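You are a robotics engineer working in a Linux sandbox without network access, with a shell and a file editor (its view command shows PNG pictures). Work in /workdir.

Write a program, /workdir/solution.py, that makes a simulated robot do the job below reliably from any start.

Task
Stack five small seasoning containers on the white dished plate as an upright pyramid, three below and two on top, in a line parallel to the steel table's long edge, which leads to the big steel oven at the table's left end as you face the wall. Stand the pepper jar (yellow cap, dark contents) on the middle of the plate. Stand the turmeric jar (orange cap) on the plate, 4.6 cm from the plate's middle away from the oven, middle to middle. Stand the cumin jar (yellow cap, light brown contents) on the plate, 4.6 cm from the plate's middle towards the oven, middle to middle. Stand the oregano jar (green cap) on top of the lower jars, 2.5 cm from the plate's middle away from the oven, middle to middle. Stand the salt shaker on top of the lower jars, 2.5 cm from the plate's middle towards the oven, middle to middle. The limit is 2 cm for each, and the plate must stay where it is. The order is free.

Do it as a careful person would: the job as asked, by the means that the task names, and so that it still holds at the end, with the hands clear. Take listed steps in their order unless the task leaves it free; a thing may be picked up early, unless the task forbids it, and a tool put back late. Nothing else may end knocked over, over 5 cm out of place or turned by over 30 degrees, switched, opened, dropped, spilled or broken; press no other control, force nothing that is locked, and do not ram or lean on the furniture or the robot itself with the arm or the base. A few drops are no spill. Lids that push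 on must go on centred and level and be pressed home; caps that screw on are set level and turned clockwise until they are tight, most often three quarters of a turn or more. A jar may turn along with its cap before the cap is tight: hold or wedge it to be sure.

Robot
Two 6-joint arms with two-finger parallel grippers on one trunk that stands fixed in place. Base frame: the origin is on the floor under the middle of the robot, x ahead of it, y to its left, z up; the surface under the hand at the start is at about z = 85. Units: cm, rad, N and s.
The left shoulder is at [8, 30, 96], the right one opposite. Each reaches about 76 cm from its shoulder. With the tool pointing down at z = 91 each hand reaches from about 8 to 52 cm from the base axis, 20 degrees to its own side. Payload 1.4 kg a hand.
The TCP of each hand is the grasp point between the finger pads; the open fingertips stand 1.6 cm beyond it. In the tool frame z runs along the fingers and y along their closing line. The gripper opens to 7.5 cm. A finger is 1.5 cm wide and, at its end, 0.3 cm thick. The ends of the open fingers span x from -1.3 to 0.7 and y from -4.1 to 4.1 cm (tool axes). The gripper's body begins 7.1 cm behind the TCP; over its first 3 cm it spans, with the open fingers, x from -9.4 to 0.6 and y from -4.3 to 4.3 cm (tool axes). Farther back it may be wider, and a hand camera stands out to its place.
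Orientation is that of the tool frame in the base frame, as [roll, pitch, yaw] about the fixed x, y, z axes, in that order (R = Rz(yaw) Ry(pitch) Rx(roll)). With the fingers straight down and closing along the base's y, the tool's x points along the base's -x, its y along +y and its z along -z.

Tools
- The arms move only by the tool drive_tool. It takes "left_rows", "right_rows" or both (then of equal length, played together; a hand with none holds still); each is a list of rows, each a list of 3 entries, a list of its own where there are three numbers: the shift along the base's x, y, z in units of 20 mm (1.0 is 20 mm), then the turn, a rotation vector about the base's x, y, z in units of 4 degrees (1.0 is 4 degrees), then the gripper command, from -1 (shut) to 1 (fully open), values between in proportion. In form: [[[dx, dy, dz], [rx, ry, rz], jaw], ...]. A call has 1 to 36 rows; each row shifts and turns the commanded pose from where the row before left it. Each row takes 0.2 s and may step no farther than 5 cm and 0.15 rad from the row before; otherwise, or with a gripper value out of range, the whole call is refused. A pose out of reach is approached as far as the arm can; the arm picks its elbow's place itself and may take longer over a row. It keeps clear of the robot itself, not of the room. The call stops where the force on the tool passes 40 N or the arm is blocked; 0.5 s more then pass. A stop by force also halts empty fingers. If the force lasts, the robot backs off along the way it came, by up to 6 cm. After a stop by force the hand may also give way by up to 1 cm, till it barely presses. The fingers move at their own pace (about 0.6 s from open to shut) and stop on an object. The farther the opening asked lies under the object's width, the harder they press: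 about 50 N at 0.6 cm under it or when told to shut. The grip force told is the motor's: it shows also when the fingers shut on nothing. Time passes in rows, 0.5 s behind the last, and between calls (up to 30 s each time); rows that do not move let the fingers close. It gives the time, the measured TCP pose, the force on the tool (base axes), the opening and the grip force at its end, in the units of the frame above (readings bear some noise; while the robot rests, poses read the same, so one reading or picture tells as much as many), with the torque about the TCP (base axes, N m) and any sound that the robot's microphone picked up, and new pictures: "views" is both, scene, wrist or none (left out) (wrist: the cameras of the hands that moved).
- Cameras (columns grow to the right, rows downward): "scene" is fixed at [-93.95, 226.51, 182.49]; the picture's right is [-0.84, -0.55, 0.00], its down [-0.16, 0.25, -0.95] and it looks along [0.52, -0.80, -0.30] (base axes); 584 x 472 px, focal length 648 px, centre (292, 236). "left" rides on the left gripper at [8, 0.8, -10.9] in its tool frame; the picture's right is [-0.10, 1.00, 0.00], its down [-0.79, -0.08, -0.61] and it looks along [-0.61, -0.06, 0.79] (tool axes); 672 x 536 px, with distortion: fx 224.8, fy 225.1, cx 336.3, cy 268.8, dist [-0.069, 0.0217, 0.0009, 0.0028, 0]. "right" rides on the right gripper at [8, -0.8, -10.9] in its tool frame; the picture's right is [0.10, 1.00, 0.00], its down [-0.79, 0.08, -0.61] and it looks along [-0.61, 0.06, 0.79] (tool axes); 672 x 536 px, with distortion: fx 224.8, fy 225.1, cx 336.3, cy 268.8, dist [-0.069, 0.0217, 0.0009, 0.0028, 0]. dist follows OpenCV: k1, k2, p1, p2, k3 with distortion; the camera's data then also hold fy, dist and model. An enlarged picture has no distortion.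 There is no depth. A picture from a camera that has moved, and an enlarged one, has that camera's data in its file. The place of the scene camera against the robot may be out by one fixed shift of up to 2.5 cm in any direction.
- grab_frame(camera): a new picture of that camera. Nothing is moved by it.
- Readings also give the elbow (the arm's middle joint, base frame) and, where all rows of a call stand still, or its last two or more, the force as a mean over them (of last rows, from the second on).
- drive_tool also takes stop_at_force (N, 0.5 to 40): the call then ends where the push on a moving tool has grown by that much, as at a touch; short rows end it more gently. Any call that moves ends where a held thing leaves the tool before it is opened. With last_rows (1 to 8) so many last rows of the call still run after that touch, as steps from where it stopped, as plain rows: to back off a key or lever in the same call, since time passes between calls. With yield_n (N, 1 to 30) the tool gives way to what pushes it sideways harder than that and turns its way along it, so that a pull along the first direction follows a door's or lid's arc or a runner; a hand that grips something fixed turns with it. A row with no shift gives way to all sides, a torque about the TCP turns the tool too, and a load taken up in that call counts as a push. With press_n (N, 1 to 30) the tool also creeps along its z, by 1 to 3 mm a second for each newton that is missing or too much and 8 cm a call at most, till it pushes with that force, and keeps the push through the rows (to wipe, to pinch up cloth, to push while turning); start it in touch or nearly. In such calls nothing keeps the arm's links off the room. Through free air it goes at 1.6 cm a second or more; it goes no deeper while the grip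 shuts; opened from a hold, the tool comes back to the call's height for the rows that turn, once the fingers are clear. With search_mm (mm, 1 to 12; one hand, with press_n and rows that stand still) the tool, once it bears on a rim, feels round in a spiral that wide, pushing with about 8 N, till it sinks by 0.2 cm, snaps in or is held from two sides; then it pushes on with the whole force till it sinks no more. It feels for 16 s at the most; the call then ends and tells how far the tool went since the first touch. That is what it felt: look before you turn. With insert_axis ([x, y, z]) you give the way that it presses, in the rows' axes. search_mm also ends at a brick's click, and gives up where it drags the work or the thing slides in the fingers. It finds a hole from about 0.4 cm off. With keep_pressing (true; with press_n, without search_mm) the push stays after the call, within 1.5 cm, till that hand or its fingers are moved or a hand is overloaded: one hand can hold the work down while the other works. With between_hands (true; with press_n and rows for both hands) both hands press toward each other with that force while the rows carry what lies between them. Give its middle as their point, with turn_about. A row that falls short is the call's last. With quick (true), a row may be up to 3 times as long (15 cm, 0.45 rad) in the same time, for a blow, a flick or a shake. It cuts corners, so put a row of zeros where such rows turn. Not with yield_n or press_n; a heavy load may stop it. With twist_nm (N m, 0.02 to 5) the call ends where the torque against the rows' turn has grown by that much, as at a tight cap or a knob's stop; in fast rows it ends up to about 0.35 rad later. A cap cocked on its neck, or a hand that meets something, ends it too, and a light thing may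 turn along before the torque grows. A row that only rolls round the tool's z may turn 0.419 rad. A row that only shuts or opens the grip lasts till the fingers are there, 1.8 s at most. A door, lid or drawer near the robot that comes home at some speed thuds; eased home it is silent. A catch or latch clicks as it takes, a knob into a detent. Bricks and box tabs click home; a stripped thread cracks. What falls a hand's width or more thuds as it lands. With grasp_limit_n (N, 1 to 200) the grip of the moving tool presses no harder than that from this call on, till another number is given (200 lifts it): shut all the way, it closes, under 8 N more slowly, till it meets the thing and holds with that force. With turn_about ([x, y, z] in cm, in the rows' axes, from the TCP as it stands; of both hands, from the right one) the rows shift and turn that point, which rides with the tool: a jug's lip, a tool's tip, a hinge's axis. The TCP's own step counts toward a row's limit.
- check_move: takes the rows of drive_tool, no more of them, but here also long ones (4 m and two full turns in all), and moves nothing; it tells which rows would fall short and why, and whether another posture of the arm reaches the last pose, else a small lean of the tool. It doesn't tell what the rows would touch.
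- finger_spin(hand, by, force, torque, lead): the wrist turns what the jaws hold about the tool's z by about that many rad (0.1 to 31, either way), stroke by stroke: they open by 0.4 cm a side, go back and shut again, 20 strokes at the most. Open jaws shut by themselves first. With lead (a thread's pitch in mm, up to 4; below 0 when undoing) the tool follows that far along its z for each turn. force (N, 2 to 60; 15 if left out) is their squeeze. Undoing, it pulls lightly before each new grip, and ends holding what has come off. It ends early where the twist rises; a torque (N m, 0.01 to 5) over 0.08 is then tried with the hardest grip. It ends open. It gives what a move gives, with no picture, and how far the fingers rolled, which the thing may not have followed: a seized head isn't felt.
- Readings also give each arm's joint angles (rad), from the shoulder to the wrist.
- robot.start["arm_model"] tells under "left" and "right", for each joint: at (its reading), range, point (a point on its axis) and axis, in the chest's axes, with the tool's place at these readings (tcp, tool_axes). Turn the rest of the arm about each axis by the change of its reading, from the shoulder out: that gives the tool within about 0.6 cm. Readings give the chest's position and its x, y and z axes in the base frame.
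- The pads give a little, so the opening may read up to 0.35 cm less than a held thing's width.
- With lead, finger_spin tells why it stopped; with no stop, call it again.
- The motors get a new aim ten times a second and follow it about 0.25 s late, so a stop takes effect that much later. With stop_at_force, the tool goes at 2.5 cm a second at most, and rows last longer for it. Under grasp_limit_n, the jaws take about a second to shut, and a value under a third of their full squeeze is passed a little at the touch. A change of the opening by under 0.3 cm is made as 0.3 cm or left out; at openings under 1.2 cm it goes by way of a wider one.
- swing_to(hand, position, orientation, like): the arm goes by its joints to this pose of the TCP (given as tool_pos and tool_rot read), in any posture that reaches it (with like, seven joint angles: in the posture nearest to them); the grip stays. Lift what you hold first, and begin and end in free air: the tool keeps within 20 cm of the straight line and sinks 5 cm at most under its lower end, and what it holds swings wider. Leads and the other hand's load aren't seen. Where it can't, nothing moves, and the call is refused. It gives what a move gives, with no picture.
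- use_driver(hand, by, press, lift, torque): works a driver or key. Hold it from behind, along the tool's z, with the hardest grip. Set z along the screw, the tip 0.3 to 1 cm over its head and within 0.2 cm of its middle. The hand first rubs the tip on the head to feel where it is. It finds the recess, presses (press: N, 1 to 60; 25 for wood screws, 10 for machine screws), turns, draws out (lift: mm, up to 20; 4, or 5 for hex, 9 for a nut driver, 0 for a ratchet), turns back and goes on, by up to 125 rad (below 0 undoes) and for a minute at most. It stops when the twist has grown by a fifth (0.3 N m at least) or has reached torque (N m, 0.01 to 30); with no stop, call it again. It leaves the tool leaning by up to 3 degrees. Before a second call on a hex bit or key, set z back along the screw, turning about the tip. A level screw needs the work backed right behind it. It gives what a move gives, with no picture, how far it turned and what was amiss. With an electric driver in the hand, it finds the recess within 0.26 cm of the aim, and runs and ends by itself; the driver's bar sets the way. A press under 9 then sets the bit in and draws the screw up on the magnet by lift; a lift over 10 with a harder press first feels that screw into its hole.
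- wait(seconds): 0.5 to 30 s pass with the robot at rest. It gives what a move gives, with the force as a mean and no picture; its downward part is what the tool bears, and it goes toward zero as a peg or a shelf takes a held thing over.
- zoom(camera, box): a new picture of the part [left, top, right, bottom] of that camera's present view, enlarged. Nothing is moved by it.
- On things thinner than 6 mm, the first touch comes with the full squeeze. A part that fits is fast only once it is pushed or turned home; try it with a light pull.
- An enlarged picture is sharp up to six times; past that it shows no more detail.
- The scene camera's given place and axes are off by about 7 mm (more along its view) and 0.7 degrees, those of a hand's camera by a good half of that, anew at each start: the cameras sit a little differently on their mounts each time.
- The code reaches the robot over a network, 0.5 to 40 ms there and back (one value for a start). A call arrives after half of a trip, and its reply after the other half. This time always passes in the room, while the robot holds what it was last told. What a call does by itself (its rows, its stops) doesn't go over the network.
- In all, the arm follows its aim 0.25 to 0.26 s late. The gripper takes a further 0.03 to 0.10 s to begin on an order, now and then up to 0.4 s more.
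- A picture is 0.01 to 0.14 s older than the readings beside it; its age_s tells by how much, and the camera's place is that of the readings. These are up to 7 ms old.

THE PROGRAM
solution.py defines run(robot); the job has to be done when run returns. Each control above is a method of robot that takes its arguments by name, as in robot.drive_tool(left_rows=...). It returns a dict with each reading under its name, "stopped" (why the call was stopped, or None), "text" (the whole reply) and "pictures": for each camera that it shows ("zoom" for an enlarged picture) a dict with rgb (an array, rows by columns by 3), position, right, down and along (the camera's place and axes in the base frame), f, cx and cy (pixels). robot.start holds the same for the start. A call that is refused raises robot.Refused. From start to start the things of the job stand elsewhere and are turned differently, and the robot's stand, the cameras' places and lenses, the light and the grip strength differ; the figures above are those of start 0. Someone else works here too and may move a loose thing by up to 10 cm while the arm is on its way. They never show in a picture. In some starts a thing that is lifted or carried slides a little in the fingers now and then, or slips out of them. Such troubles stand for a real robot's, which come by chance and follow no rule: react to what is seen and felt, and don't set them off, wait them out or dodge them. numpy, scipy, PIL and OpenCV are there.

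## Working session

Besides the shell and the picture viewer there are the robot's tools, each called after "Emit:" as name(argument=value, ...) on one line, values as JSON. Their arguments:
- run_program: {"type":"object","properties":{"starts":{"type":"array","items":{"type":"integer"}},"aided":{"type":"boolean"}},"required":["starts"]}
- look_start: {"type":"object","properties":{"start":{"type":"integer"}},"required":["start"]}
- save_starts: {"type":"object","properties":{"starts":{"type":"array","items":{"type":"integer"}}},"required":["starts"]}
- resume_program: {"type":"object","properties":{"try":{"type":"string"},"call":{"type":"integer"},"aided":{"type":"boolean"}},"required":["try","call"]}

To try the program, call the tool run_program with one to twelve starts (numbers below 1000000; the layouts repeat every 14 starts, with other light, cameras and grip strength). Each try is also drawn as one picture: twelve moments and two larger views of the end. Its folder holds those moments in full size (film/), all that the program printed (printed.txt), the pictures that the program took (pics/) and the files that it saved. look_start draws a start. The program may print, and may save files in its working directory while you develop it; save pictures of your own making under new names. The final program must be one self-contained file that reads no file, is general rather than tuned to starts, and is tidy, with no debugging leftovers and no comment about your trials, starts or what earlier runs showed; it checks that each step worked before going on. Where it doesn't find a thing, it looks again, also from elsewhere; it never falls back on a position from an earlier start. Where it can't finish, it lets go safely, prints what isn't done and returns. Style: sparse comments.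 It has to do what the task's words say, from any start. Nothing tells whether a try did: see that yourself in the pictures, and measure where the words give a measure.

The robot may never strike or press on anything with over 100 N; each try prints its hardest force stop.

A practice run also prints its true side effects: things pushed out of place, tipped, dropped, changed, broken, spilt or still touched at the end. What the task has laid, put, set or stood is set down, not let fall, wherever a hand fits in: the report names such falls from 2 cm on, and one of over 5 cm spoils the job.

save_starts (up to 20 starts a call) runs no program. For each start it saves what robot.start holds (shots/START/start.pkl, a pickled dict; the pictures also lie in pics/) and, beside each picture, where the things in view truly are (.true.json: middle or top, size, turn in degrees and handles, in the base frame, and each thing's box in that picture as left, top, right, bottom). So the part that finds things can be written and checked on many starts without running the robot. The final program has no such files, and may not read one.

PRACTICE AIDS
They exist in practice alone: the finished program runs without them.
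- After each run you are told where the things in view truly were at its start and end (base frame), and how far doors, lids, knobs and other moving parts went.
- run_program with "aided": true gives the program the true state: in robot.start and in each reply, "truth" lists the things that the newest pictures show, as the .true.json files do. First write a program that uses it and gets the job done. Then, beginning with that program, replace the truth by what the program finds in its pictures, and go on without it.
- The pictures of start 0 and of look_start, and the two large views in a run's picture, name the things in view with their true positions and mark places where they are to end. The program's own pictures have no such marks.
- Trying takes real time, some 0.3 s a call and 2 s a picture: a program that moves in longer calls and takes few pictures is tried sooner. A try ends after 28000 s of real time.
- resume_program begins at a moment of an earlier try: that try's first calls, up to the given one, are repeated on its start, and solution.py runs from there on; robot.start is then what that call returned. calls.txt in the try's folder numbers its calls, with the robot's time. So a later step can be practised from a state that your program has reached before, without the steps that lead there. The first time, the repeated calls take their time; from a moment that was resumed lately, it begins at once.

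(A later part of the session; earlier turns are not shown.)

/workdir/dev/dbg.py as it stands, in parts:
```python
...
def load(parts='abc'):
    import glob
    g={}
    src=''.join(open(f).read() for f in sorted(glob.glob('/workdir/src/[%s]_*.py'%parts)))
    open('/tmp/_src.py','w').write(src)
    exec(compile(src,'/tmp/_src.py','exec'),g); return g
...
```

```bash
cd /workdir && cat src/c_world.py && cat dev/dbg.py dev/t11.py dev/mont.py && cat solution.py
```

```text
class Arm:
    """One arm: its readings, its commanded pose and its calibration.

    The calibration holds joint offsets, the hand's shift and turn, the stand's shift,
    and the play in joints and place that changes from move to move.
    """
    STEADY = np.r_[np.radians([1.0, 1.2, 1.0, 2.5, 2.0, 3.0]), [0.4] * 3, np.radians([0.5] * 3), [0.2] * 3]
    PLAY = np.r_[np.radians([0.22, 0.08, 0.1, 0.12, 0.15, 0.15]), [0.06] * 3]

    def __init__(self, world, hand, start):
        self.world, self.hand, self.side = world, hand, SIDE[hand]
        self.index = world.reserve(24)
        self.play = slice(self.index.start + 15, self.index.stop)
        self.note(start)
        self.command = self.read
        self.opening = OPEN
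        self.pictured_at = self.read[0]
        picture = start['pictures'][hand]
        height, width = picture['rgb'].shape[:2]
        wrist = picture['rgb'][height - 60:height - 15, width // 2 - 15:width // 2 + 40].mean((0, 1))
        self.gains = np.float32(np.clip(wrist[1] / wrist, 0.88, 1.14))
        view = View(picture, self.gains)
        pos, rot = self.read
        self.mount = (view.pos - pos) @ rot, rot.T @ view.rot
        self.camera_shift = np.zeros(3)

    def note(self, reply):
        hand = self.hand
        self.read = np.array(reply[hand + '_tool_pos']), Rotation.from_euler('xyz', reply[hand + '_tool_rot']).as_matrix()
        self.width = reply[hand + '_width']

    def view_of(self, picture):
        view = View(picture, self.gains)
        rot = view.rot @ self.mount[1].T
        view.arm, view.read = self, (view.pos - rot @ self.mount[0], rot)
        return view

    def errors(self):
        state = self.world.state[self.index]
        return state[:6] + state[15:21], state[6:9], turn(state[9:12]), state[12:15] + state[21:]

    def pose(self):
        """Where the tool truly is."""
        joints, shift, twist, stand = self.errors()
        pos, rot = forward(self.hand, inverse(self.hand, *self.read)[0] + joints)[:2]
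        return pos + rot @ shift + stand, rot @ twist

    def stance(self):
        return stance_of(*self.pose())

    def joints_for(self, pos, rot):
        """The joint readings that bring the tool truly to a pose, and the reach left over."""
        joints, shift, twist, stand = self.errors()
        rot = rot @ twist.T
        q, spare = inverse(self.hand, pos - rot @ shift - stand, rot)
        q = q - joints
        return q, np.minimum(spare, (UPPER_ARM + FOREARM) * (1 - np.cos(np.maximum(q[..., 2], 0) / 2)))

    def reading_for(self, pos, rot):
        return forward(self.hand, self.joints_for(pos, rot)[0])[:2]

    def twists(self):
        pos, rot, points, axes = forward(self.hand, inverse(self.hand, *self.read)[0] + self.errors()[0])
        joints = np.r_[np.cross(points, axes).T, np.transpose(axes)]
        slide = np.eye(6, 3)
        twists = np.zeros((6, len(self.world.state)))
        twists[:, self.index] = np.c_[joints, slide @ rot, np.r_[np.cross(pos, rot.T).T, rot], slide, joints, slide]
        return twists

    def aim(self, view):
        pos, rot = self.pose()
        view.pos, view.rot = pos + rot @ (self.mount[0] + self.camera_shift), rot @ self.mount[1]

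    def refresh_play(self):
        """The farther the arm has gone since it was last seen, the less of its play is known."""
        keep = 0.9 * np.exp(-np.linalg.norm(self.read[0] - self.pictured_at) / 3.0)
        self.pictured_at = self.read[0]
        world = self.world
        world.state[self.play] *= keep
        world.cov[self.play] *= keep
        world.cov[:, self.play] *= keep
        world.cov[self.play, self.play] += np.diag(self.PLAY ** 2 * (1 - keep ** 2))

    def solids(self):
        """Convex clouds that cover the gripper: two fingers, its body, the wrist."""
        pos, rot = self.pose()
        heel = np.array([(x, y, -5.6) for x in (0.8, -9.3) for y in (0.0, 2.3)])
        clouds = [np.r_[finger_points(self.width, side), heel * [1, side, 1] + [0, side * self.width / 2, 0]]
                  for side in (-1, 1)]
        clouds.append(np.array(list(itertools.product((0.8, -9.4), (-4.5, 4.5), (-5.6, -9.0)))))
        clouds.append(rings([(3.1, -9.0), (3.1, -22.0)], CIRCLE[::6]) + [-4.3, 0, 0])
        return [pos + cloud @ rot.T for cloud in clouds]


class World:
    """The estimate of everything, and its update from pictures."""
    HAND_LABEL = 255

    def __init__(self, start):
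        self.state = np.zeros(0)
        self.bloom = self.reserve(1)
        self.arms = [Arm(self, hand, start) for hand in SIDE]
        self.pepper, self.cumin = Jar(self, 'pepper', 'yellow'), Jar(self, 'cumin', 'yellow')
        self.turmeric, self.oregano = Jar(self, 'turmeric', 'orange'), Jar(self, 'oregano', 'green')
        self.salt, self.plate = Shaker(self), Plate(self)
        self.timer = Thing(self, 'timer', 'red', TIMER_BODY, TIMER_CAP)
        self.containers = [self.pepper, self.cumin, self.turmeric, self.oregano, self.salt]
        self.things = self.containers + [self.timer, self.plate]
        self.cov = np.zeros((len(self.state),) * 2)
        for arm in self.arms:
            self.cov[arm.index, arm.index] = np.diag(np.r_[Arm.STEADY, Arm.PLAY] ** 2)
        heights = [arm.index.start + 14 for arm in self.arms]
        self.cov[np.ix_(heights, heights)] += 0.7 ** 2

    def reserve(self, count):
        self.state = np.r_[self.state, np.zeros(count)]
        return slice(len(self.state) - count, len(self.state))

    def forget(self, index, value):
        self.state[index] = value
        self.cov[index] = self.cov[:, index] = 0

    def known(self):
        return [thing for thing in self.things if thing.known]

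    def in_view(self, view):
        found = []
        for thing in self.known():
            foot, frame = thing.frame(view)
            points = foot + np.r_[thing.body, thing.cap] @ frame
            ahead = view.depth(points) > 2.0
            if (ahead.all() or thing is self.plate) and (view.inside(view.project(points)) & ahead).any():
                found.append(thing)
        return found

    def label(self, thing, part):
        return 2 * self.things.index(thing) + part + 1

    def draw(self, view, things):
        """A picture of which part of which thing should show where, and each label's distance."""
        shapes = []
        for thing in things:
            if thing is not self.plate:
                foot, frame = thing.frame(view)
                distance = np.linalg.norm(np.cross(foot - view.pos, frame[2])) if frame[2, 2] > 0.7 else \
                    np.linalg.norm(foot + frame[2] * thing.height / 2 - view.pos)
                distance = 0.2 if thing.holder is view.arm else distance
                shapes.append((distance, self.label(thing, 0), foot + thing.body @ frame))
                shapes.append((distance - 0.01, self.label(thing, 1), foot + thing.cap @ frame))
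        for arm in self.arms:
            for cloud in arm.solids():
                cloud = cloud[view.depth(cloud) > 0.5]
                if len(cloud) > 3:
                    distance = 0.5 if arm is view.arm else np.linalg.norm(cloud - view.pos, axis=1).min() - 1.0
                    shapes.append((distance, self.HAND_LABEL, cloud))
        labels = np.zeros(view.rgb.shape[:2], np.uint8)
        distances = np.full(labels.shape, 1e3, np.float32)
        for distance, label, cloud in sorted(shapes, key=lambda shape: -shape[0]):
            polygon = np.int32(view.polygon(cloud) * 4)
            cv2.fillConvexPoly(labels, polygon, label, shift=2)
            cv2.fillConvexPoly(distances, polygon, float(distance), shift=2)
        return labels, distances

    def slopes(self, view, thing, points, normals):
        """Derivatives by the state of the points' places in the picture along the normals."""
        pixels = view.project(points)
        pull = np.stack([((view.project(points + 0.01 * step) - pixels) * normals).sum(1) for step in np.eye(3)], 1) / 0.01
        return np.c_[pull, np.cross(points, pull)] @ (thing.twists() - view.arm.twists())

    def solve(self, prior, slopes, errors, weights):
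        """One Gauss-Newton step from the prior state; returns the covariance after it."""
        information = slopes.T @ (slopes * weights[:, None])
        cov = np.linalg.solve(np.eye(len(prior)) + self.cov @ information, self.cov)
        self.state = prior + cov @ slopes.T @ (weights * (errors + slopes @ (self.state - prior)))
        return (cov + cov.T) / 2

    def cap_spot(self, view, thing):
        """The cap's middle, its pixel and its area in the picture."""
        foot, frame = thing.frame(view)
        polygon = view.polygon(foot + thing.cap @ frame)
        moments = cv2.moments(polygon)
        area = max(moments['m00'], 1e-6)
        return foot + frame[2] * thing.cap_height, np.array([moments['m10'], moments['m01']]) / area, area

    def match_caps(self, view, things, blobs):
        """Pair each coloured cap with the nearest patch that its uncertainty allows."""
        options = []
        for thing in things:
            if thing.colour:
                middle, pixel, area = self.cap_spot(view, thing)
                slopes = self.slopes(view, thing, np.array([middle, middle]), np.eye(2))
                spread = slopes @ self.cov @ slopes.T + np.eye(2) * (1.0 + 0.03 * area)
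                for number, (centre, size) in enumerate(blobs[thing.colour]):
                    miss = (centre - pixel) @ np.linalg.solve(spread, centre - pixel)
                    if miss < 14 and 0.15 < size / area < 3.0:
                        options.append((miss + 6 * np.log(size / area) ** 2, thing, number))
        pairs, taken = {}, set()
        for _, thing, number in sorted(options, key=lambda option: option[0]):
            if thing not in pairs and (thing.colour, number) not in taken:
                pairs[thing] = blobs[thing.colour][number]
                taken.add((thing.colour, number))
        return pairs

    def fit_caps(self, view, prior, pairs):
        cov = self.cov
        for step in range(4 if pairs else 0):
            slopes, errors, weights = [], [], []
            for thing, (centre, size) in pairs.items():
                middle, pixel, area = self.cap_spot(view, thing)
                noise = 1.0 + np.sqrt(area) * (0.05 + 0.5 * min(abs(1 - size / area), 1.0))
                slopes.append(self.slopes(view, thing, np.array([middle, middle]), np.eye(2)))
                errors.append(centre - pixel)
                weights.append(np.ones(2) / (noise ** 2 + (step > 0) * (errors[-1] @ errors[-1]) / 2))
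            cov = self.solve(prior, *map(np.concatenate, (slopes, errors, weights)))
            view.arm.aim(view)
        return cov

    def find_edges(self, view, things, cov):
        """For each outline: its thing, part, slopes, offsets to the edges, noise, and which were found."""
        labels, distances = self.draw(view, things)
        found = []
        for thing in things:
            for points, normals, tint, error, part in thing.outlines(view):
                pixels = view.project(points)
                scale = view.focal[0] / np.maximum(view.depth(points), 1.0)
                margin = (1.5 + 0.1 * scale)[:, None] * normals
                inner, outer = view.pick(labels, pixels - margin), view.pick(labels, pixels + 1.5 * margin)
                own = self.label(thing, part)
                if thing is self.plate:
                    clear = (inner == 0) & (outer == 0)
                else:
                    behind = view.pick(distances, pixels + 1.5 * margin) > view.pick(distances, pixels - margin) - 0.02
                    alike = [self.label(other, k) for other in things for k in (0, 1)
                             if other is not thing and tint in ('yellow', 'orange') and other.colour in ('yellow', 'orange')]
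                    clear = (inner == own) & behind & ~np.isin(outer, alike + [own + 1] * (part == 0))
                clear &= view.inside(pixels, 5) & (view.depth(points) > 2.0)
                if clear.sum() < 3:
                    continue
                points, normals, pixels, scale = points[clear], normals[clear], pixels[clear], scale[clear]
                slopes = self.slopes(view, thing, points, normals)
                slopes[:, self.bloom] = bool(tint)
                doubt = np.sqrt(np.maximum(np.einsum('ij,jk,ik->i', slopes, cov, slopes), 0))
                noise = np.hypot(0.25, error * scale * (4 if thing is self.timer else 1))
                reach = np.clip(3 * np.hypot(doubt, noise), 2.0, np.maximum(0.9 * scale, 4.0))
                offsets, contrast = view.edges(pixels, normals, reach, tint)
                good = contrast > max(3.0 if tint else 5.0, 0.3 * np.percentile(contrast, 80) * bool(tint))
                offsets = offsets - self.state[self.bloom] * bool(tint)
                found.append((thing, part, tint, slopes, offsets, noise, doubt, good))
        return found

    def fit_edges(self, view, prior, things, cov, rounds):
        for _ in range(rounds):
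            found = self.find_edges(view, things, cov)
            if not found:
                return cov, found
            slopes, offsets, noise, doubt, good = (np.concatenate([row[k] for row in found]) for k in range(3, 8))
            # Neighbouring points of one outline err alike, so each outline counts as a few points.
            shared = np.concatenate([np.full(len(row[7]), max(row[7].sum() / 10, 1.0)) for row in found])
            start, errors, tolerance = self.state.copy(), offsets, np.hypot(noise, doubt)
            for _ in range(4):
                weights = good / (1 + (errors / (1.5 * tolerance)) ** 2) ** 2 / (noise ** 2 + 0.3 * (tolerance - noise) ** 2) / shared
                self.state = start
                cov = self.solve(prior, slopes, offsets, weights)
                errors = offsets - slopes @ (self.state - start)
                tolerance = noise + 0.5 * (tolerance - noise)
            view.arm.aim(view)
        return cov, self.find_edges(view, things, cov)

    @staticmethod
    def judge(found):
        """For each thing that should show: the share of its main outline that does."""
        shares = {}
        for thing, part, tint, _, offsets, noise, _, good in found:
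            if tint and (tint == thing.colour or not thing.colour) and len(good) >= 10:
                shares[thing] = np.mean(good & (abs(offsets) < 0.4 + 2.5 * noise))
        return shares

    def observe(self, view):
        """Update from one picture. Returns how well each thing that should show was seen (0 to 1)."""
        view.arm.read = view.read
        for arm in self.arms:
            arm.refresh_play()
        self.forget(self.bloom, 0.0)
        self.cov[self.bloom, self.bloom] = 0.2 ** 2
        view.arm.aim(view)
        view.found = {colour: view.blobs(colour) for colour in HUES}
        prior, things = self.state.copy(), self.in_view(view)
        doubted = {}
        while True:
            cov = self.fit_caps(view, prior, self.match_caps(view, things, view.found))
            cov, found = self.fit_edges(view, prior, things, cov, 4)
            shares = self.judge(found)
            failed = {thing: share for thing, share in shares.items() if share < 0.4}
            if not failed:
                break
            doubted.update(failed)
            things = [thing for thing in things if thing not in failed]
            self.state = prior.copy()
            view.arm.aim(view)
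        self.cov = cov
        for thing in shares:
            thing.misses = 0
        for thing in doubted:
            thing.misses += 1
        return {**shares, **doubted}

    def discover(self, view):
        """Stand lost or unknown capped things on unexplained patches of their colour."""
        added = []
        view.arm.aim(view)
        explained = [self.cap_spot(view, thing) + (thing.colour,) for thing in self.in_view(view) if not thing.misses]
        for thing in self.things:
            if not thing.colour or thing.holder or (thing.known and not thing.misses):
                continue
            for centre, size in view.blobs(thing.colour):
                ray = view.rays(centre)[0]
                if ray[2] > -0.05 or any(np.linalg.norm(centre - pixel) < 1.1 * np.sqrt(area) and colour == thing.colour
                                         for _, pixel, area, colour in explained):
                    continue
                foot = view.pos + ray * (TABLE + thing.cap_height - view.pos[2]) / ray[2] - UP * thing.cap_height
                area = cv2.contourArea(view.polygon(foot + thing.cap))
                if on_table(foot, 8.0) and 0.45 < size / area < 1.9:
                    thing.put(foot, spread=(5.0, 5.0, 0.02))
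                    explained.append(self.cap_spot(view, thing) + (thing.colour,))
                    added.append(thing)
                    break
        return added

    def sweep(self, thing, views):
        """Search the table for a white thing. Returns the best foot and its score."""
        feet = np.stack(np.meshgrid(np.arange(32, 92, 0.5), np.arange(-75, 75, 0.5), [TABLE]), -1).reshape(-1, 3)
        total, seen = np.zeros(len(feet)), np.zeros(len(feet))
        groups = thing.probe_groups == np.unique(thing.probe_groups)[:, None]
        for view in views:
            others = [other for other in self.in_view(view) if other is not thing]
            hidden = cv2.dilate(self.draw(view, others)[0], np.ones((3, 3), np.uint8)) > 0
            white = np.log(view.soft.min(2) + 15)
            frames = frame_facing(UP, view.pos - feet)
            inner, outer = (view.project(feet[:, None] + probe @ frames) for probe in (thing.probe_in, thing.probe_out))
            clear = view.inside(inner) & view.inside(outer) & ~view.pick(hidden, inner) & ~view.pick(hidden, outer)
            step = np.clip(view.pick(white, inner) - view.pick(white, outer), -0.2, 0.5) * 2
            counts = clear @ groups.T.astype(float)
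            means = np.where(counts > 0, (step * clear) @ groups.T / np.maximum(counts, 1), 1.0)
            weight = clear.mean(1) ** 2
            total += weight * (means.min(1) + (step * clear).sum(1) / np.maximum(clear.sum(1), 1)) / 2
            seen += weight
        score = total / (seen + 0.5)
        for other in self.known():
            if other is not thing and not other.misses and self.plate not in (other, thing):
                score[np.linalg.norm(feet - other.foot, axis=1) < other.radius + thing.radius - 0.7] = 0
        return feet[score.argmax()], score.max()


def on_table(foot, slack=0.0):
    return 32 - slack < foot[0] < 92 + slack and abs(foot[1]) < 75 + slack
import sys, pickle, json, time
sys.path.insert(0,'/workdir/dev')
from mont import mont
def load(parts='abc'):
    import glob
    g={}
    src=''.join(open(f).read() for f in sorted(glob.glob('/workdir/src/[%s]_*.py'%parts)))
    open('/tmp/_src.py','w').write(src)
    exec(compile(src,'/tmp/_src.py','exec'),g); return g
globals().update(load('abcdefg'))
np.set_printoptions(precision=2, suppress=True, linewidth=170)
def truth_of(start):
    th = {}
    for c in ['scene', 'left', 'right']:
        for t in json.load(open(f'/workdir/shots/{start%14}/pics/000_{c}.true.json'))['things']:
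            if 'centre' in t: th[(t['name'], tuple(t['centre']))] = t
    return list(th.values())
def overlay(W,view,k=2,crop=None,gamma=0.7):
    im=cv2.resize((255*np.clip(view.rgb/255,0,1)**gamma).astype(np.uint8),None,fx=k,fy=k,interpolation=cv2.INTER_CUBIC)
    for t in W.in_view(view):
        for pts,n,*_ in t.outlines(view):
            for u in view.project(pts): cv2.circle(im,tuple(np.int32(((u+.5)*k-.5)*4)),4,(255,0,255) if not t.misses else (0,255,255),-1,cv2.LINE_AA,2)
    if crop: im=im[crop[1]*k:crop[3]*k,crop[0]*k:crop[2]*k]
    return im
def err(W,truth):
    out=[]
    for t in W.things:
        if not t.known: out.append(t.name[:3]+' ?'); continue
        nm={'salt':'salt shaker','plate':'side plate','timer':'kitchen timer'}.get(t.name,'spice jar')
        c=[np.array(x['centre'][:2])-t.foot[:2] for x in truth if x['name']==nm]
        out.append(t.name[:3]+(' %5.2f %5.2f'%tuple(-min(c,key=np.linalg.norm)) if c else ' -'))
    return ' | '.join(out)
import sys; sys.path.insert(0,'/workdir/dev')
from dbg import *
for s in (2,6,13):
    D=pickle.load(open(f'runs/004_start{s}/log.pkl','rb')); W=World(D['start']); T=truth_of(s)
    L=[e for e in D['log'] if e['tag'] in('survey','view')]
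    arms={a.hand:a for a in W.arms}
    for h,a in arms.items():
        vs=[a.view_of(D['start']['pictures'][h])]+[a.view_of(e['reply']['pictures'][h]) for e in L if e['cam']==h][:2]
        t0=time.time(); a.camera_shift=find_camera_shift(vs,a.mount); print(a.camera_shift,time.time()-t0)
    order=[0,1,2,19,3,20,4,21,5,22,6,23]; views=[]; ims=[]
    for n,i in enumerate(order):
        e=L[i]; a=arms[e['cam']]
        for b in W.arms: b.note(e['last'])
        v=a.view_of(e['reply']['pictures'][a.hand]); t0=time.time(); a.read=v.read
        if n: r=W.observe(v)
        if W.discover(v): r=W.observe(v)
        views.append(v)
        if n==3:
            for t in (W.plate,W.salt):
                f,sc=W.sweep(t,views); print(t.name,f,sc); t.put(f,spread=(.7,.7,.02))
        print(i,a.hand[0],err(W,T),{t.name[:3]:round(float(x),1) for t,x in r.items()}.values(),round(time.time()-t0,2))
        ims.append(overlay(W,v,2,(100,0,570,300)))
    mont(ims[4:10],f'/tmp/a{s}.png',2,1)
import sys
from PIL import Image
def mont(files, out, cols=3, scale=1.0):
    ims=[Image.open(f).convert('RGB') if isinstance(f,str) else Image.fromarray(f) for f in files]
    w=max(m.size[0] for m in ims); h=max(m.size[1] for m in ims)
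    cols=min(cols,len(ims)); rows=(len(ims)+cols-1)//cols
    M=Image.new('RGB',(w*cols,h*rows))
    for i,m in enumerate(ims): M.paste(m,((i%cols)*w,(i//cols)*h))
    if scale!=1: M=M.resize((int(M.size[0]*scale),int(M.size[1]*scale)),Image.LANCZOS)
    M.save(out)
if __name__=='__main__':
    mont(sys.argv[4:],sys.argv[1],int(sys.argv[2]),float(sys.argv[3]))
import pickle, time
import numpy as np
from scipy.spatial.transform import Rotation as Ro
np.set_printoptions(precision=2, suppress=True, linewidth=170)

def tool_axes(pitch, heading):
    """pitch from straight down, heading about z (degrees)"""
    return Ro.from_euler('z', heading, degrees=True).as_matrix() @ Ro.from_euler('y', -pitch, degrees=True).as_matrix() @ np.diag([-1., 1, -1])

class X:
    def __init__(s, robot):
        s.r = robot; s.last = robot.start; s.log = []
        s.cmd = {h: s.pose(h) for h in ('left', 'right')}
        s.jaw = {'left': 1., 'right': 1.}
    def pose(s, h, d=None):
        d = d or s.last
        return np.array(d[h+'_tool_pos']), Ro.from_euler('xyz', d[h+'_tool_rot']).as_matrix()
    def rows(s, h, p, R, step=2.5, turn=0.1, n=None):
        p0, R0 = s.cmd[h]
        d = np.array(p, float)-p0; w = Ro.from_matrix(R@R0.T).as_rotvec()
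        n = n or max(1, int(np.ceil(max(np.linalg.norm(d)/step, np.linalg.norm(w)/turn))))
        s.cmd[h] = (np.array(p, float), R)
        return [[list(d/n/2), list(np.degrees(w)/n/4), s.jaw[h]]]*n
    def go(s, h, p, R=None, step=2.5, tag='', **kw):
        if R is None: R = s.cmd[h][1]
        rows = s.rows(h, p, R, step)
        while rows:
            s.last = s.r.drive_tool(**{h+'_rows': rows[:36]}, **kw); rows = rows[36:]
        s.report(h, tag)
        return s.last
    def report(s, h, tag=''):
        q, Q = s.pose(h); p, R = s.cmd[h]
        print(tag, h, 't', s.last['time_s'], 'cmd', p, 'err', q-p, 'rot', np.degrees(Ro.from_matrix(Q@R.T).as_rotvec()), 'F', s.last[h+'_ft_force'], 'w', s.last[h+'_width'], s.last[h+'_finger_force'], s.last['stopped'] or '')
    def snap(s, tag, cam, box=None):
        d = s.r.grab_frame(camera=cam) if box is None else s.r.zoom(camera=cam, box=list(box))
        s.log.append(dict(tag=tag, cam=cam, box=box, reply={k: v for k, v in d.items()}, last={k: v for k, v in s.last.items() if k != 'pictures'}))
        return d
    def save(s):
        pickle.dump(dict(start=s.r.start, log=s.log), open('log.pkl', 'wb'))
import numpy as np
SHOULDER_Y={'left':30.,'right':-30.}
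def axes(pitch, heading):
    t, p = np.radians(pitch), np.radians(heading)
    ct, st, cp, sp = np.cos(t), np.sin(t), np.cos(p), np.sin(p)
    o = np.zeros_like(ct*cp)
    x = np.stack([-ct*cp, -ct*sp, -st+o], -1)
    y = np.stack([-sp+o, cp+o, o], -1)
    z = np.stack([st*cp, st*sp, -ct+o], -1)
    return np.stack([x, y, z], -1)
def ik(hand, p, R):
    L1, L2, L3 = 26.39, 25.22, 7.37
    w = p + R @ np.array([-4.3, 0, -16.7]) - [6, SHOULDER_Y[hand], 96]
    az = np.arctan2(w[..., 1], w[..., 0]); c, s = np.cos(az), np.sin(az)
    out = np.stack([c, s, 0*c], -1); side = np.stack([-s, c, 0*c], -1)
    z = R[..., 2]
    yaw = np.arcsin((z*side).sum(-1))
    tot = np.arctan2((z*out).sum(-1), z[..., 2]) % (2*np.pi)
    roll = np.arctan2((R[..., 0]*side).sum(-1), (R[..., 1]*side).sum(-1))
    r = np.hypot(w[..., 0], w[..., 1]) - 2 - L3*np.sin(tot); h = w[..., 2] - L3*np.cos(tot)
    d = np.hypot(r, h)
    bend = np.arccos(np.clip((d*d-L1*L1-L2*L2)/(2*L1*L2), -1, 1))
    q1 = np.arctan2(r, h) - np.arctan2(L2*np.sin(bend), L1+L2*np.cos(bend))
    q3 = bend + 0.240
    return np.stack([az, q1, q3, tot-q1-q3, yaw, roll], -1), L1+L2-d

def run(robot):
    x = X(robot)
    plate = [t for t in robot.start['truth'] if t['name'] == 'side plate'][0]['centre']
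    rng = np.random.default_rng(1)
    for h, sg in (('left', 1), ('right', -1)):
        p, R = x.cmd[h]
        x.go(h, p+[0, 0, 11], tag='up')
        x.go(h, [36, 32*sg, 112], tool_axes(35, -15*sg), tag='survey')
        x.snap('survey', h)
    for h, sg in (('left', 1), ('right', -1)):
        n = 0
        while n < 16:
            pitch = rng.uniform(20, 72); head = -sg*rng.uniform(-15, 70); dist = rng.uniform(0, 25); z = rng.uniform(105, 118)
            a = np.radians(head+rng.uniform(-20, 20))
            p = np.array([plate[0]-dist*np.cos(a), plate[1]-dist*np.sin(a), z]); R = axes(pitch, head)
            p0, R0 = x.cmd[h]
            w = Ro.from_matrix(R@R0.T).as_rotvec(); u = np.linspace(0, 1, 12)[:, None]
            q, slack = ik(h, p0+u*(p-p0), Ro.from_rotvec(u*w).as_matrix()@R0)
            if slack.min() < 1.5 or abs(q[:, 3:5]).max() > 1.4 or abs(q[:, 5]).max() > 1.8 or p[1]*sg < -10: continue
            n += 1
            x.go(h, p, R, tag='view')
            x.snap('view', h)
        x.go(h, [38, 20*sg, 110], tool_axes(45, -15*sg), tag='back')
        x.go(h, [36, 32*sg, 112], tool_axes(35, -15*sg), tag='survey')
        x.snap('survey', h)
        for j in (0.3, -0.3, -1, 1):
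            x.jaw[h] = j
            x.go(h, x.cmd[h][0], tag='jaw'); x.go(h, x.cmd[h][0], tag='jaw')
            x.snap('jaw', h)
        x.snap('jawzoom', h, [230, 190, 450, 366])
    x.save()
```

```bash
cd /workdir && python dev/t11.py 2>&1 | tail -50; cat shots/0/pics/000_scene.true.json | head -c 2500; cat dev/elib.py | head -5; python - <<'E'
import pickle
s=pickle.load(open('/workdir/shots/0/start.pkl','rb'))
print(s.keys())
E
```

```text
[-0.16  0.39  0.41] 0.11284255981445312
[ 0.66 -0.37 -0.12] 0.11149978637695312
0 l pep  1.43  0.21 | cum  2.72 -1.14 | tur  4.23 -2.98 | ore ? | sal ? | tim  3.55 -0.35 | pla ? dict_values([1.0, 1.0, 1.0, 1.0]) 0.1
1 r pep  2.53 -1.36 | cum  1.60 -1.29 | tur  1.43 -1.36 | ore ? | sal ? | tim  3.00 -1.12 | pla ? dict_values([1.0, 0.9, 1.0, 1.0]) 0.26
2 l pep -0.02  0.24 | cum  0.25 -0.36 | tur  0.44 -0.29 | ore  0.72 -0.37 | sal ? | tim  0.69 -0.02 | pla ? dict_values([1.0, 1.0, 0.8, 1.0, 1.0]) 0.3
plate [50.  7. 85.] 0.4284172964998859
salt [60.5 32.  85. ] 0.5615937385534376
19 r pep -0.26  0.36 | cum -0.15 -0.22 | tur  0.00 -0.19 | ore  0.21 -0.15 | sal  0.50  0.30 | tim  0.26  0.11 | pla -0.20 -0.30 dict_values([1.0, 1.0, 1.0, 0.7, 0.9]) 1.23
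3 l pep -0.09  0.11 | cum -0.11 -0.33 | tur -0.01 -0.33 | ore  0.27 -0.38 | sal  0.50  0.30 | tim  0.33 -0.15 | pla -0.01 -0.07 dict_values([1.0, 1.0, 0.8, 1.0, 1.0, 1.0]) 0.12
20 r pep -0.11  0.09 | cum -0.16 -0.30 | tur -0.08 -0.31 | ore  0.20 -0.38 | sal  0.06  0.07 | tim  0.26 -0.16 | pla -0.04 -0.08 dict_values([1.0, 1.0, 0.9, 0.7, 0.8, 0.9, 0.7]) 0.14
4 l pep -0.21  0.03 | cum -0.19 -0.29 | tur -0.08 -0.28 | ore  0.12 -0.34 | sal -0.09  0.01 | tim  0.15 -0.15 | pla -0.15 -0.12 dict_values([1.0, 1.0, 1.0, 0.9, 0.9, 1.0, 1.0]) 0.15
21 r pep -0.24 -0.03 | cum -0.31 -0.32 | tur -0.25 -0.32 | ore  0.00 -0.42 | sal -0.09 -0.06 | tim  0.05 -0.24 | pla -0.22 -0.14 dict_values([1.0, 1.0, 0.9, 0.8, 1.0, 1.0, 1.0]) 0.14
5 l pep -0.40  0.03 | cum -0.37 -0.27 | tur -0.28 -0.25 | ore -0.09 -0.31 | sal -0.26  0.04 | tim -0.08 -0.12 | pla -0.34 -0.10 dict_values([1.0, 1.0, 1.0, 0.9, 0.7, 1.0, 1.0]) 0.15
22 r pep -0.37  0.10 | cum -0.29 -0.21 | tur -0.17 -0.18 | ore -0.04 -0.21 | sal -0.28  0.09 | tim -0.04 -0.02 | pla -0.29 -0.04 dict_values([1.0, 0.9, 0.8, 1.0]) 0.1
6 l pep -0.39  0.13 | cum -0.30 -0.18 | tur -0.18 -0.15 | ore -0.05 -0.17 | sal -0.31  0.12 | tim -0.06  0.02 | pla -0.30 -0.02 dict_values([1.0, 1.0, 1.0, 0.9, 1.0, 1.0]) 0.12
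23 r pep -0.38  0.16 | cum -0.24 -0.16 | tur -0.12 -0.11 | ore -0.02 -0.11 | sal -0.31  0.15 | tim -0.04  0.08 | pla -0.27  0.01 dict_values([1.0, 1.0, 1.0, 0.8, 0.9, 1.0, 1.0]) 0.15
[-0.6   0.22  0.26] 0.10587930679321289
[-0.26  0.13  0.19] 0.10685038566589355
0 l pep  0.42 -0.08 | cum -0.03 -0.20 | tur  0.27 -1.12 | ore  0.37 -1.09 | sal ? | tim ? | pla ? dict_values([0.9, 1.0, 0.8, 0.9]) 0.12
1 r pep  0.10 -0.17 | cum -0.23 -0.09 | tur -0.16 -0.33 | ore -0.17 -0.30 | sal ? | tim ? | pla ? dict_values([1.0, 1.0, 1.0, 1.0]) 0.12
2 l pep  0.07 -0.25 | cum -0.51 -0.24 | tur -0.52 -0.60 | ore -0.48 -0.57 | sal ? | tim - | pla ? dict_values([0.9, 1.0, 0.9, 1.0]) 0.2
plate [56.5  1.  85. ] 0.7688028274043914
salt [58. 26. 85.] 0.7230417514747044
19 r pep -0.67 -0.51 | cum -1.13 -0.39 | tur -1.17 -0.65 | ore -1.14 -0.64 | sal  0.80 -0.50 | tim - | pla -0.10 -0.50 dict_values([0.9, 1.0, 0.9, 0.9, 1.0]) 1.08
3 l pep -0.52 -0.37 | cum -0.87 -0.26 | tur -0.88 -0.47 | ore -0.89 -0.45 | sal  0.39 -0.72 | tim - | pla -0.62 -0.36 dict_values([0.9, 1.0, 1.0, 1.0, 1.0, 1.0]) 0.15
20 r pep -0.47 -0.35 | cum -0.74 -0.24 | tur -0.71 -0.41 | ore -0.74 -0.40 | sal  0.42 -0.68 | tim - | pla -0.54 -0.33 dict_values([1.0, 1.0, 1.0, 1.0, 1.0, 1.0, 0.0]) 0.28
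4 l pep -0.56 -0.31 | cum -0.76 -0.22 | tur -0.73 -0.37 | ore -0.77 -0.35 | sal  0.32 -0.63 | tim - | pla -0.61 -0.27 dict_values([0.9, 1.0, 1.0, 1.0, 1.0]) 0.1
21 r pep -0.59 -0.39 | cum -0.84 -0.29 | tur -0.83 -0.45 | ore -0.86 -0.43 | sal  0.28 -0.70 | tim - | pla -0.65 -0.35 dict_values([0.9, 1.0, 0.9, 1.0, 1.0]) 0.11
5 l pep -0.59 -0.35 | cum -0.86 -0.25 | tur -0.85 -0.41 | ore -0.88 -0.40 | sal  0.29 -0.66 | tim - | pla -0.65 -0.31 dict_values([1.0, 0.9, 0.9, 1.0, 1.0]) 0.11
22 r pep -0.58 -0.29 | cum -0.88 -0.19 | tur -0.88 -0.37 | ore -0.90 -0.35 | sal  0.30 -0.61 | tim - | pla -0.65 -0.26 dict_values([0.8, 1.0, 1.0, 0.2]) 0.12
6 l pep -0.59 -0.27 | cum -0.88 -0.16 | tur -0.88 -0.34 | ore -0.91 -0.32 | sal  0.28 -0.59 | tim - | pla -0.66 -0.24 dict_values([0.9, 1.0, 1.0, 1.0]) 0.09
23 r pep -0.59 -0.29 | cum -0.90 -0.18 | tur -0.90 -0.35 | ore -0.93 -0.33 | sal  0.27 -0.62 | tim - | pla -0.66 -0.26 dict_values([1.0, 1.0, 1.0, 1.0, 1.0]) 0.12
[0.19 0.22 0.12] 0.10317826271057129
[0.75 0.19 0.11] 0.10478663444519043
0 l pep  1.06 -0.73 | cum  0.12 -0.58 | tur  0.37 -1.75 | ore  0.15 -1.39 | sal ? | tim  1.60 -1.66 | pla ? dict_values([1.0, 1.0, 0.9, 0.8, 1.0]) 0.12
1 r pep  0.57 -0.13 | cum  0.57  0.11 | tur  0.46  0.02 | ore  0.63  0.20 | sal ? | tim  0.94 -0.15 | pla ? dict_values([1.0, 1.0, 0.7, 0.9, 0.8]) 0.12
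2 l pep  0.83 -0.32 | cum  0.40 -0.04 | tur  0.17 -0.28 | ore  0.26 -0.08 | sal ? | tim  0.96 -0.56 | pla ? dict_values([0.9, 0.9, 0.8, 1.0]) 0.11
plate [51.  13.5 85. ] 0.8605326876513317
salt [48.  31.5 85. ] 0.8571428571428571
19 r pep  0.70  0.05 | cum  0.83  0.19 | tur  0.72  0.15 | ore  0.89  0.27 | sal  0.70 -0.40 | tim  1.10  0.03 | pla  0.90 -0.00 dict_values([1.0, 1.0, 0.8, 0.8, 0.8]) 1.13
3 l pep  0.49  0.06 | cum  0.74  0.19 | tur  0.68  0.17 | ore  0.84  0.28 | sal  0.67 -0.02 | tim  0.98  0.09 | pla  0.72  0.01 dict_values([1.0, 1.0, 0.8, 0.8, 0.9, 1.0, 1.0]) 0.14
20 r pep  0.50  0.21 | cum  0.84  0.32 | tur  0.80  0.33 | ore  0.97  0.42 | sal  0.69  0.11 | tim  1.03  0.28 | pla  0.76  0.15 dict_values([1.0, 1.0, 1.0, 0.9, 0.9, 1.0]) 0.11
4 l pep  0.43  0.30 | cum  0.85  0.38 | tur  0.86  0.40 | ore  1.03  0.49 | sal  0.62  0.16 | tim  1.03  0.40 | pla  0.72  0.22 dict_values([1.0, 1.0, 0.9, 0.9, 1.0, 1.0]) 0.12
21 r pep  0.46  0.32 | cum  0.87  0.40 | tur  0.86  0.43 | ore  1.03  0.52 | sal  0.65  0.19 | tim  1.04  0.42 | pla  0.74  0.24 dict_values([1.0, 1.0, 0.8, 0.9, 0.9, 0.8, 1.0]) 0.14
5 l pep  0.49  0.29 | cum  0.87  0.38 | tur  0.87  0.40 | ore  1.03  0.49 | sal  0.69  0.18 | tim  1.06  0.39 | pla  0.77  0.24 dict_values([1.0, 0.9, 0.8, 1.0, 1.0]) 0.11
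22 r pep  0.48  0.28 | cum  0.87  0.37 | tur  0.88  0.39 | ore  1.03  0.47 | sal  0.68  0.17 | tim  1.06  0.39 | pla  0.77  0.23 dict_values([1.0, 1.0, 0.8, 0.9, 0.8, 0.9, 1.0]) 0.15
6 l pep  0.51  0.27 | cum  0.89  0.36 | tur  0.90  0.38 | ore  1.05  0.46 | sal  0.71  0.17 | tim  1.09  0.38 | pla  0.80  0.23 dict_values([1.0, 1.0, 0.9, 0.9, 0.9, 1.0, 1.0]) 0.15
23 r pep  0.48  0.25 | cum  0.87  0.35 | tur  0.88  0.37 | ore  1.03  0.45 | sal  0.69  0.16 | tim  1.05  0.37 | pla  0.78  0.21 dict_values([1.0, 0.8, 0.9, 1.0]) 0.08
{"time_s": 0.0, "things": [{"name": "spice jar", "centre": [44.0, 4.5, 90.0], "size": [4.3, 4.3, 10.0], "yaw": -90.0, "tilt": 0, "foot_top_z": [85.0, 95.0], "box": [293, 256, 303, 276]}, {"name": "side plate", "centre": [53.3, 25.6, 86.0], "size": [20.0, 19.7, 2.0], "yaw": -90.0, "tilt": 0, "foot_top_z": [85.0, 87.0], "box": [227, 273, 274, 291]}, {"name": "spice jar", "centre": [59.0, -4.0, 90.0], "size": [4.3, 4.3, 10.0], "yaw": 7.0, "tilt": 0, "foot_top_z": [85.0, 95.0], "box": [275, 245, 284, 258]}, {"name": "spice jar", "centre": [62.8, 40.6, 90.0], "size": [4.3, 4.3, 10.0], "yaw": -97.0, "tilt": 0, "foot_top_z": [85.0, 95.0], "box": [204, 274, 216, 295]}, {"name": "spice jar", "centre": [51.2, 8.2, 90.0], "size": [4.3, 4.3, 10.0], "yaw": -87.0, "tilt": 0, "foot_top_z": [85.0, 95.0], "box": [274, 256, 284, 275]}, {"name": "steel table top", "top": [56.6, 45.0, 85.0], "size": [220.0, 36.0], "yaw": -90.0}, {"name": "salt shaker", "centre": [42.5, 43.3, 89.4], "size": [4.2, 4.2, 8.8], "yaw": 77.0, "tilt": 0, "foot_top_z": [85.0, 93.8], "box": [242, 284, 253, 306]}, {"name": "lid", "centre": [51.2, 8.2, 94.4], "size": [3.9, 3.9, 1.8], "yaw": -87.0, "tilt": 0, "foot_top_z": [93.5, 95.3], "box": [274, 250, 283, 257]}, {"name": "lid", "centre": [62.8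, 40.6, 94.4], "size": [3.9, 3.9, 1.8], "yaw": -97.0, "tilt": 0, "foot_top_z": [93.5, 95.3], "box": [204, 267, 214, 275]}, {"name": "lid", "centre": [44.0, 4.5, 94.4], "size": [3.9, 3.9, 1.8], "yaw": -90.0, "tilt": 0, "foot_top_z": [93.5, 95.3], "box": [293, 250, 302, 257]}, {"name": "dial", "centre": [68.0, 22.5, 89.8], "moves": "turns", "axis": [0.0, 0.0, -1.0], "pivot": [68.0, 22.5, 88.9], "now": 0.0, "shut_open": [0.0, 355.0], "box": [220, 262, 235, 272]}, {"name": "kitchen timer", "centre": [68.0, 22.5, 86.7], "size": [6.2, 6.2, 3.4], "yaw": -90.0, "tilt": 0, "foot_top_z": [85.0, 88.4], "box": [220, 269, 235, 279]}, {"name": "box lid", "centre": [67.6, 33.0, 72.0], "size": [37.5, 53.5, 2.4], "yaw": -90.0, "tilt": 0, "foot_top_z": [70.8, 73.2], "box": [234, 307, 292, 345]}, {"name": "lid", "centre": [59.0, -4.0, 94.4], "size": [3.9, 3.9, 1.8], "yaw": 7.0, "tilt": 0, "foot_top_z": [93.5, 95.3], "box": [275, 240, 284, 246]}, {"name": "box lid", "centre": [67.6, -11.0, 72.0], "size": [37.5, 53.5, 2.4], "yaw": -90.0, "tilt": 0, "foot_top_z": [70.8, 73.2], "box": [290, 278, 331, 306]}]}import pickle, time
import numpy as np
from scipy.spatial.transform import Rotation as Ro
np.set_printoptions(precision=2, suppress=True, linewidth=170)

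dict_keys(['stopped', 'text', 'time_s', 'left_tool_pos', 'left_tool_rot', 'left_ft_force', 'left_torque', 'left_width', 'left_finger_force', 'left_joint angles', 'left_elbow', 'right_tool_pos', 'right_tool_rot', 'right_ft_force', 'right_torque', 'right_width', 'right_finger_force', 'right_joint angles', 'right_elbow', 'chest position', 'chest axes', 'pictures', 'arm_model'])
```

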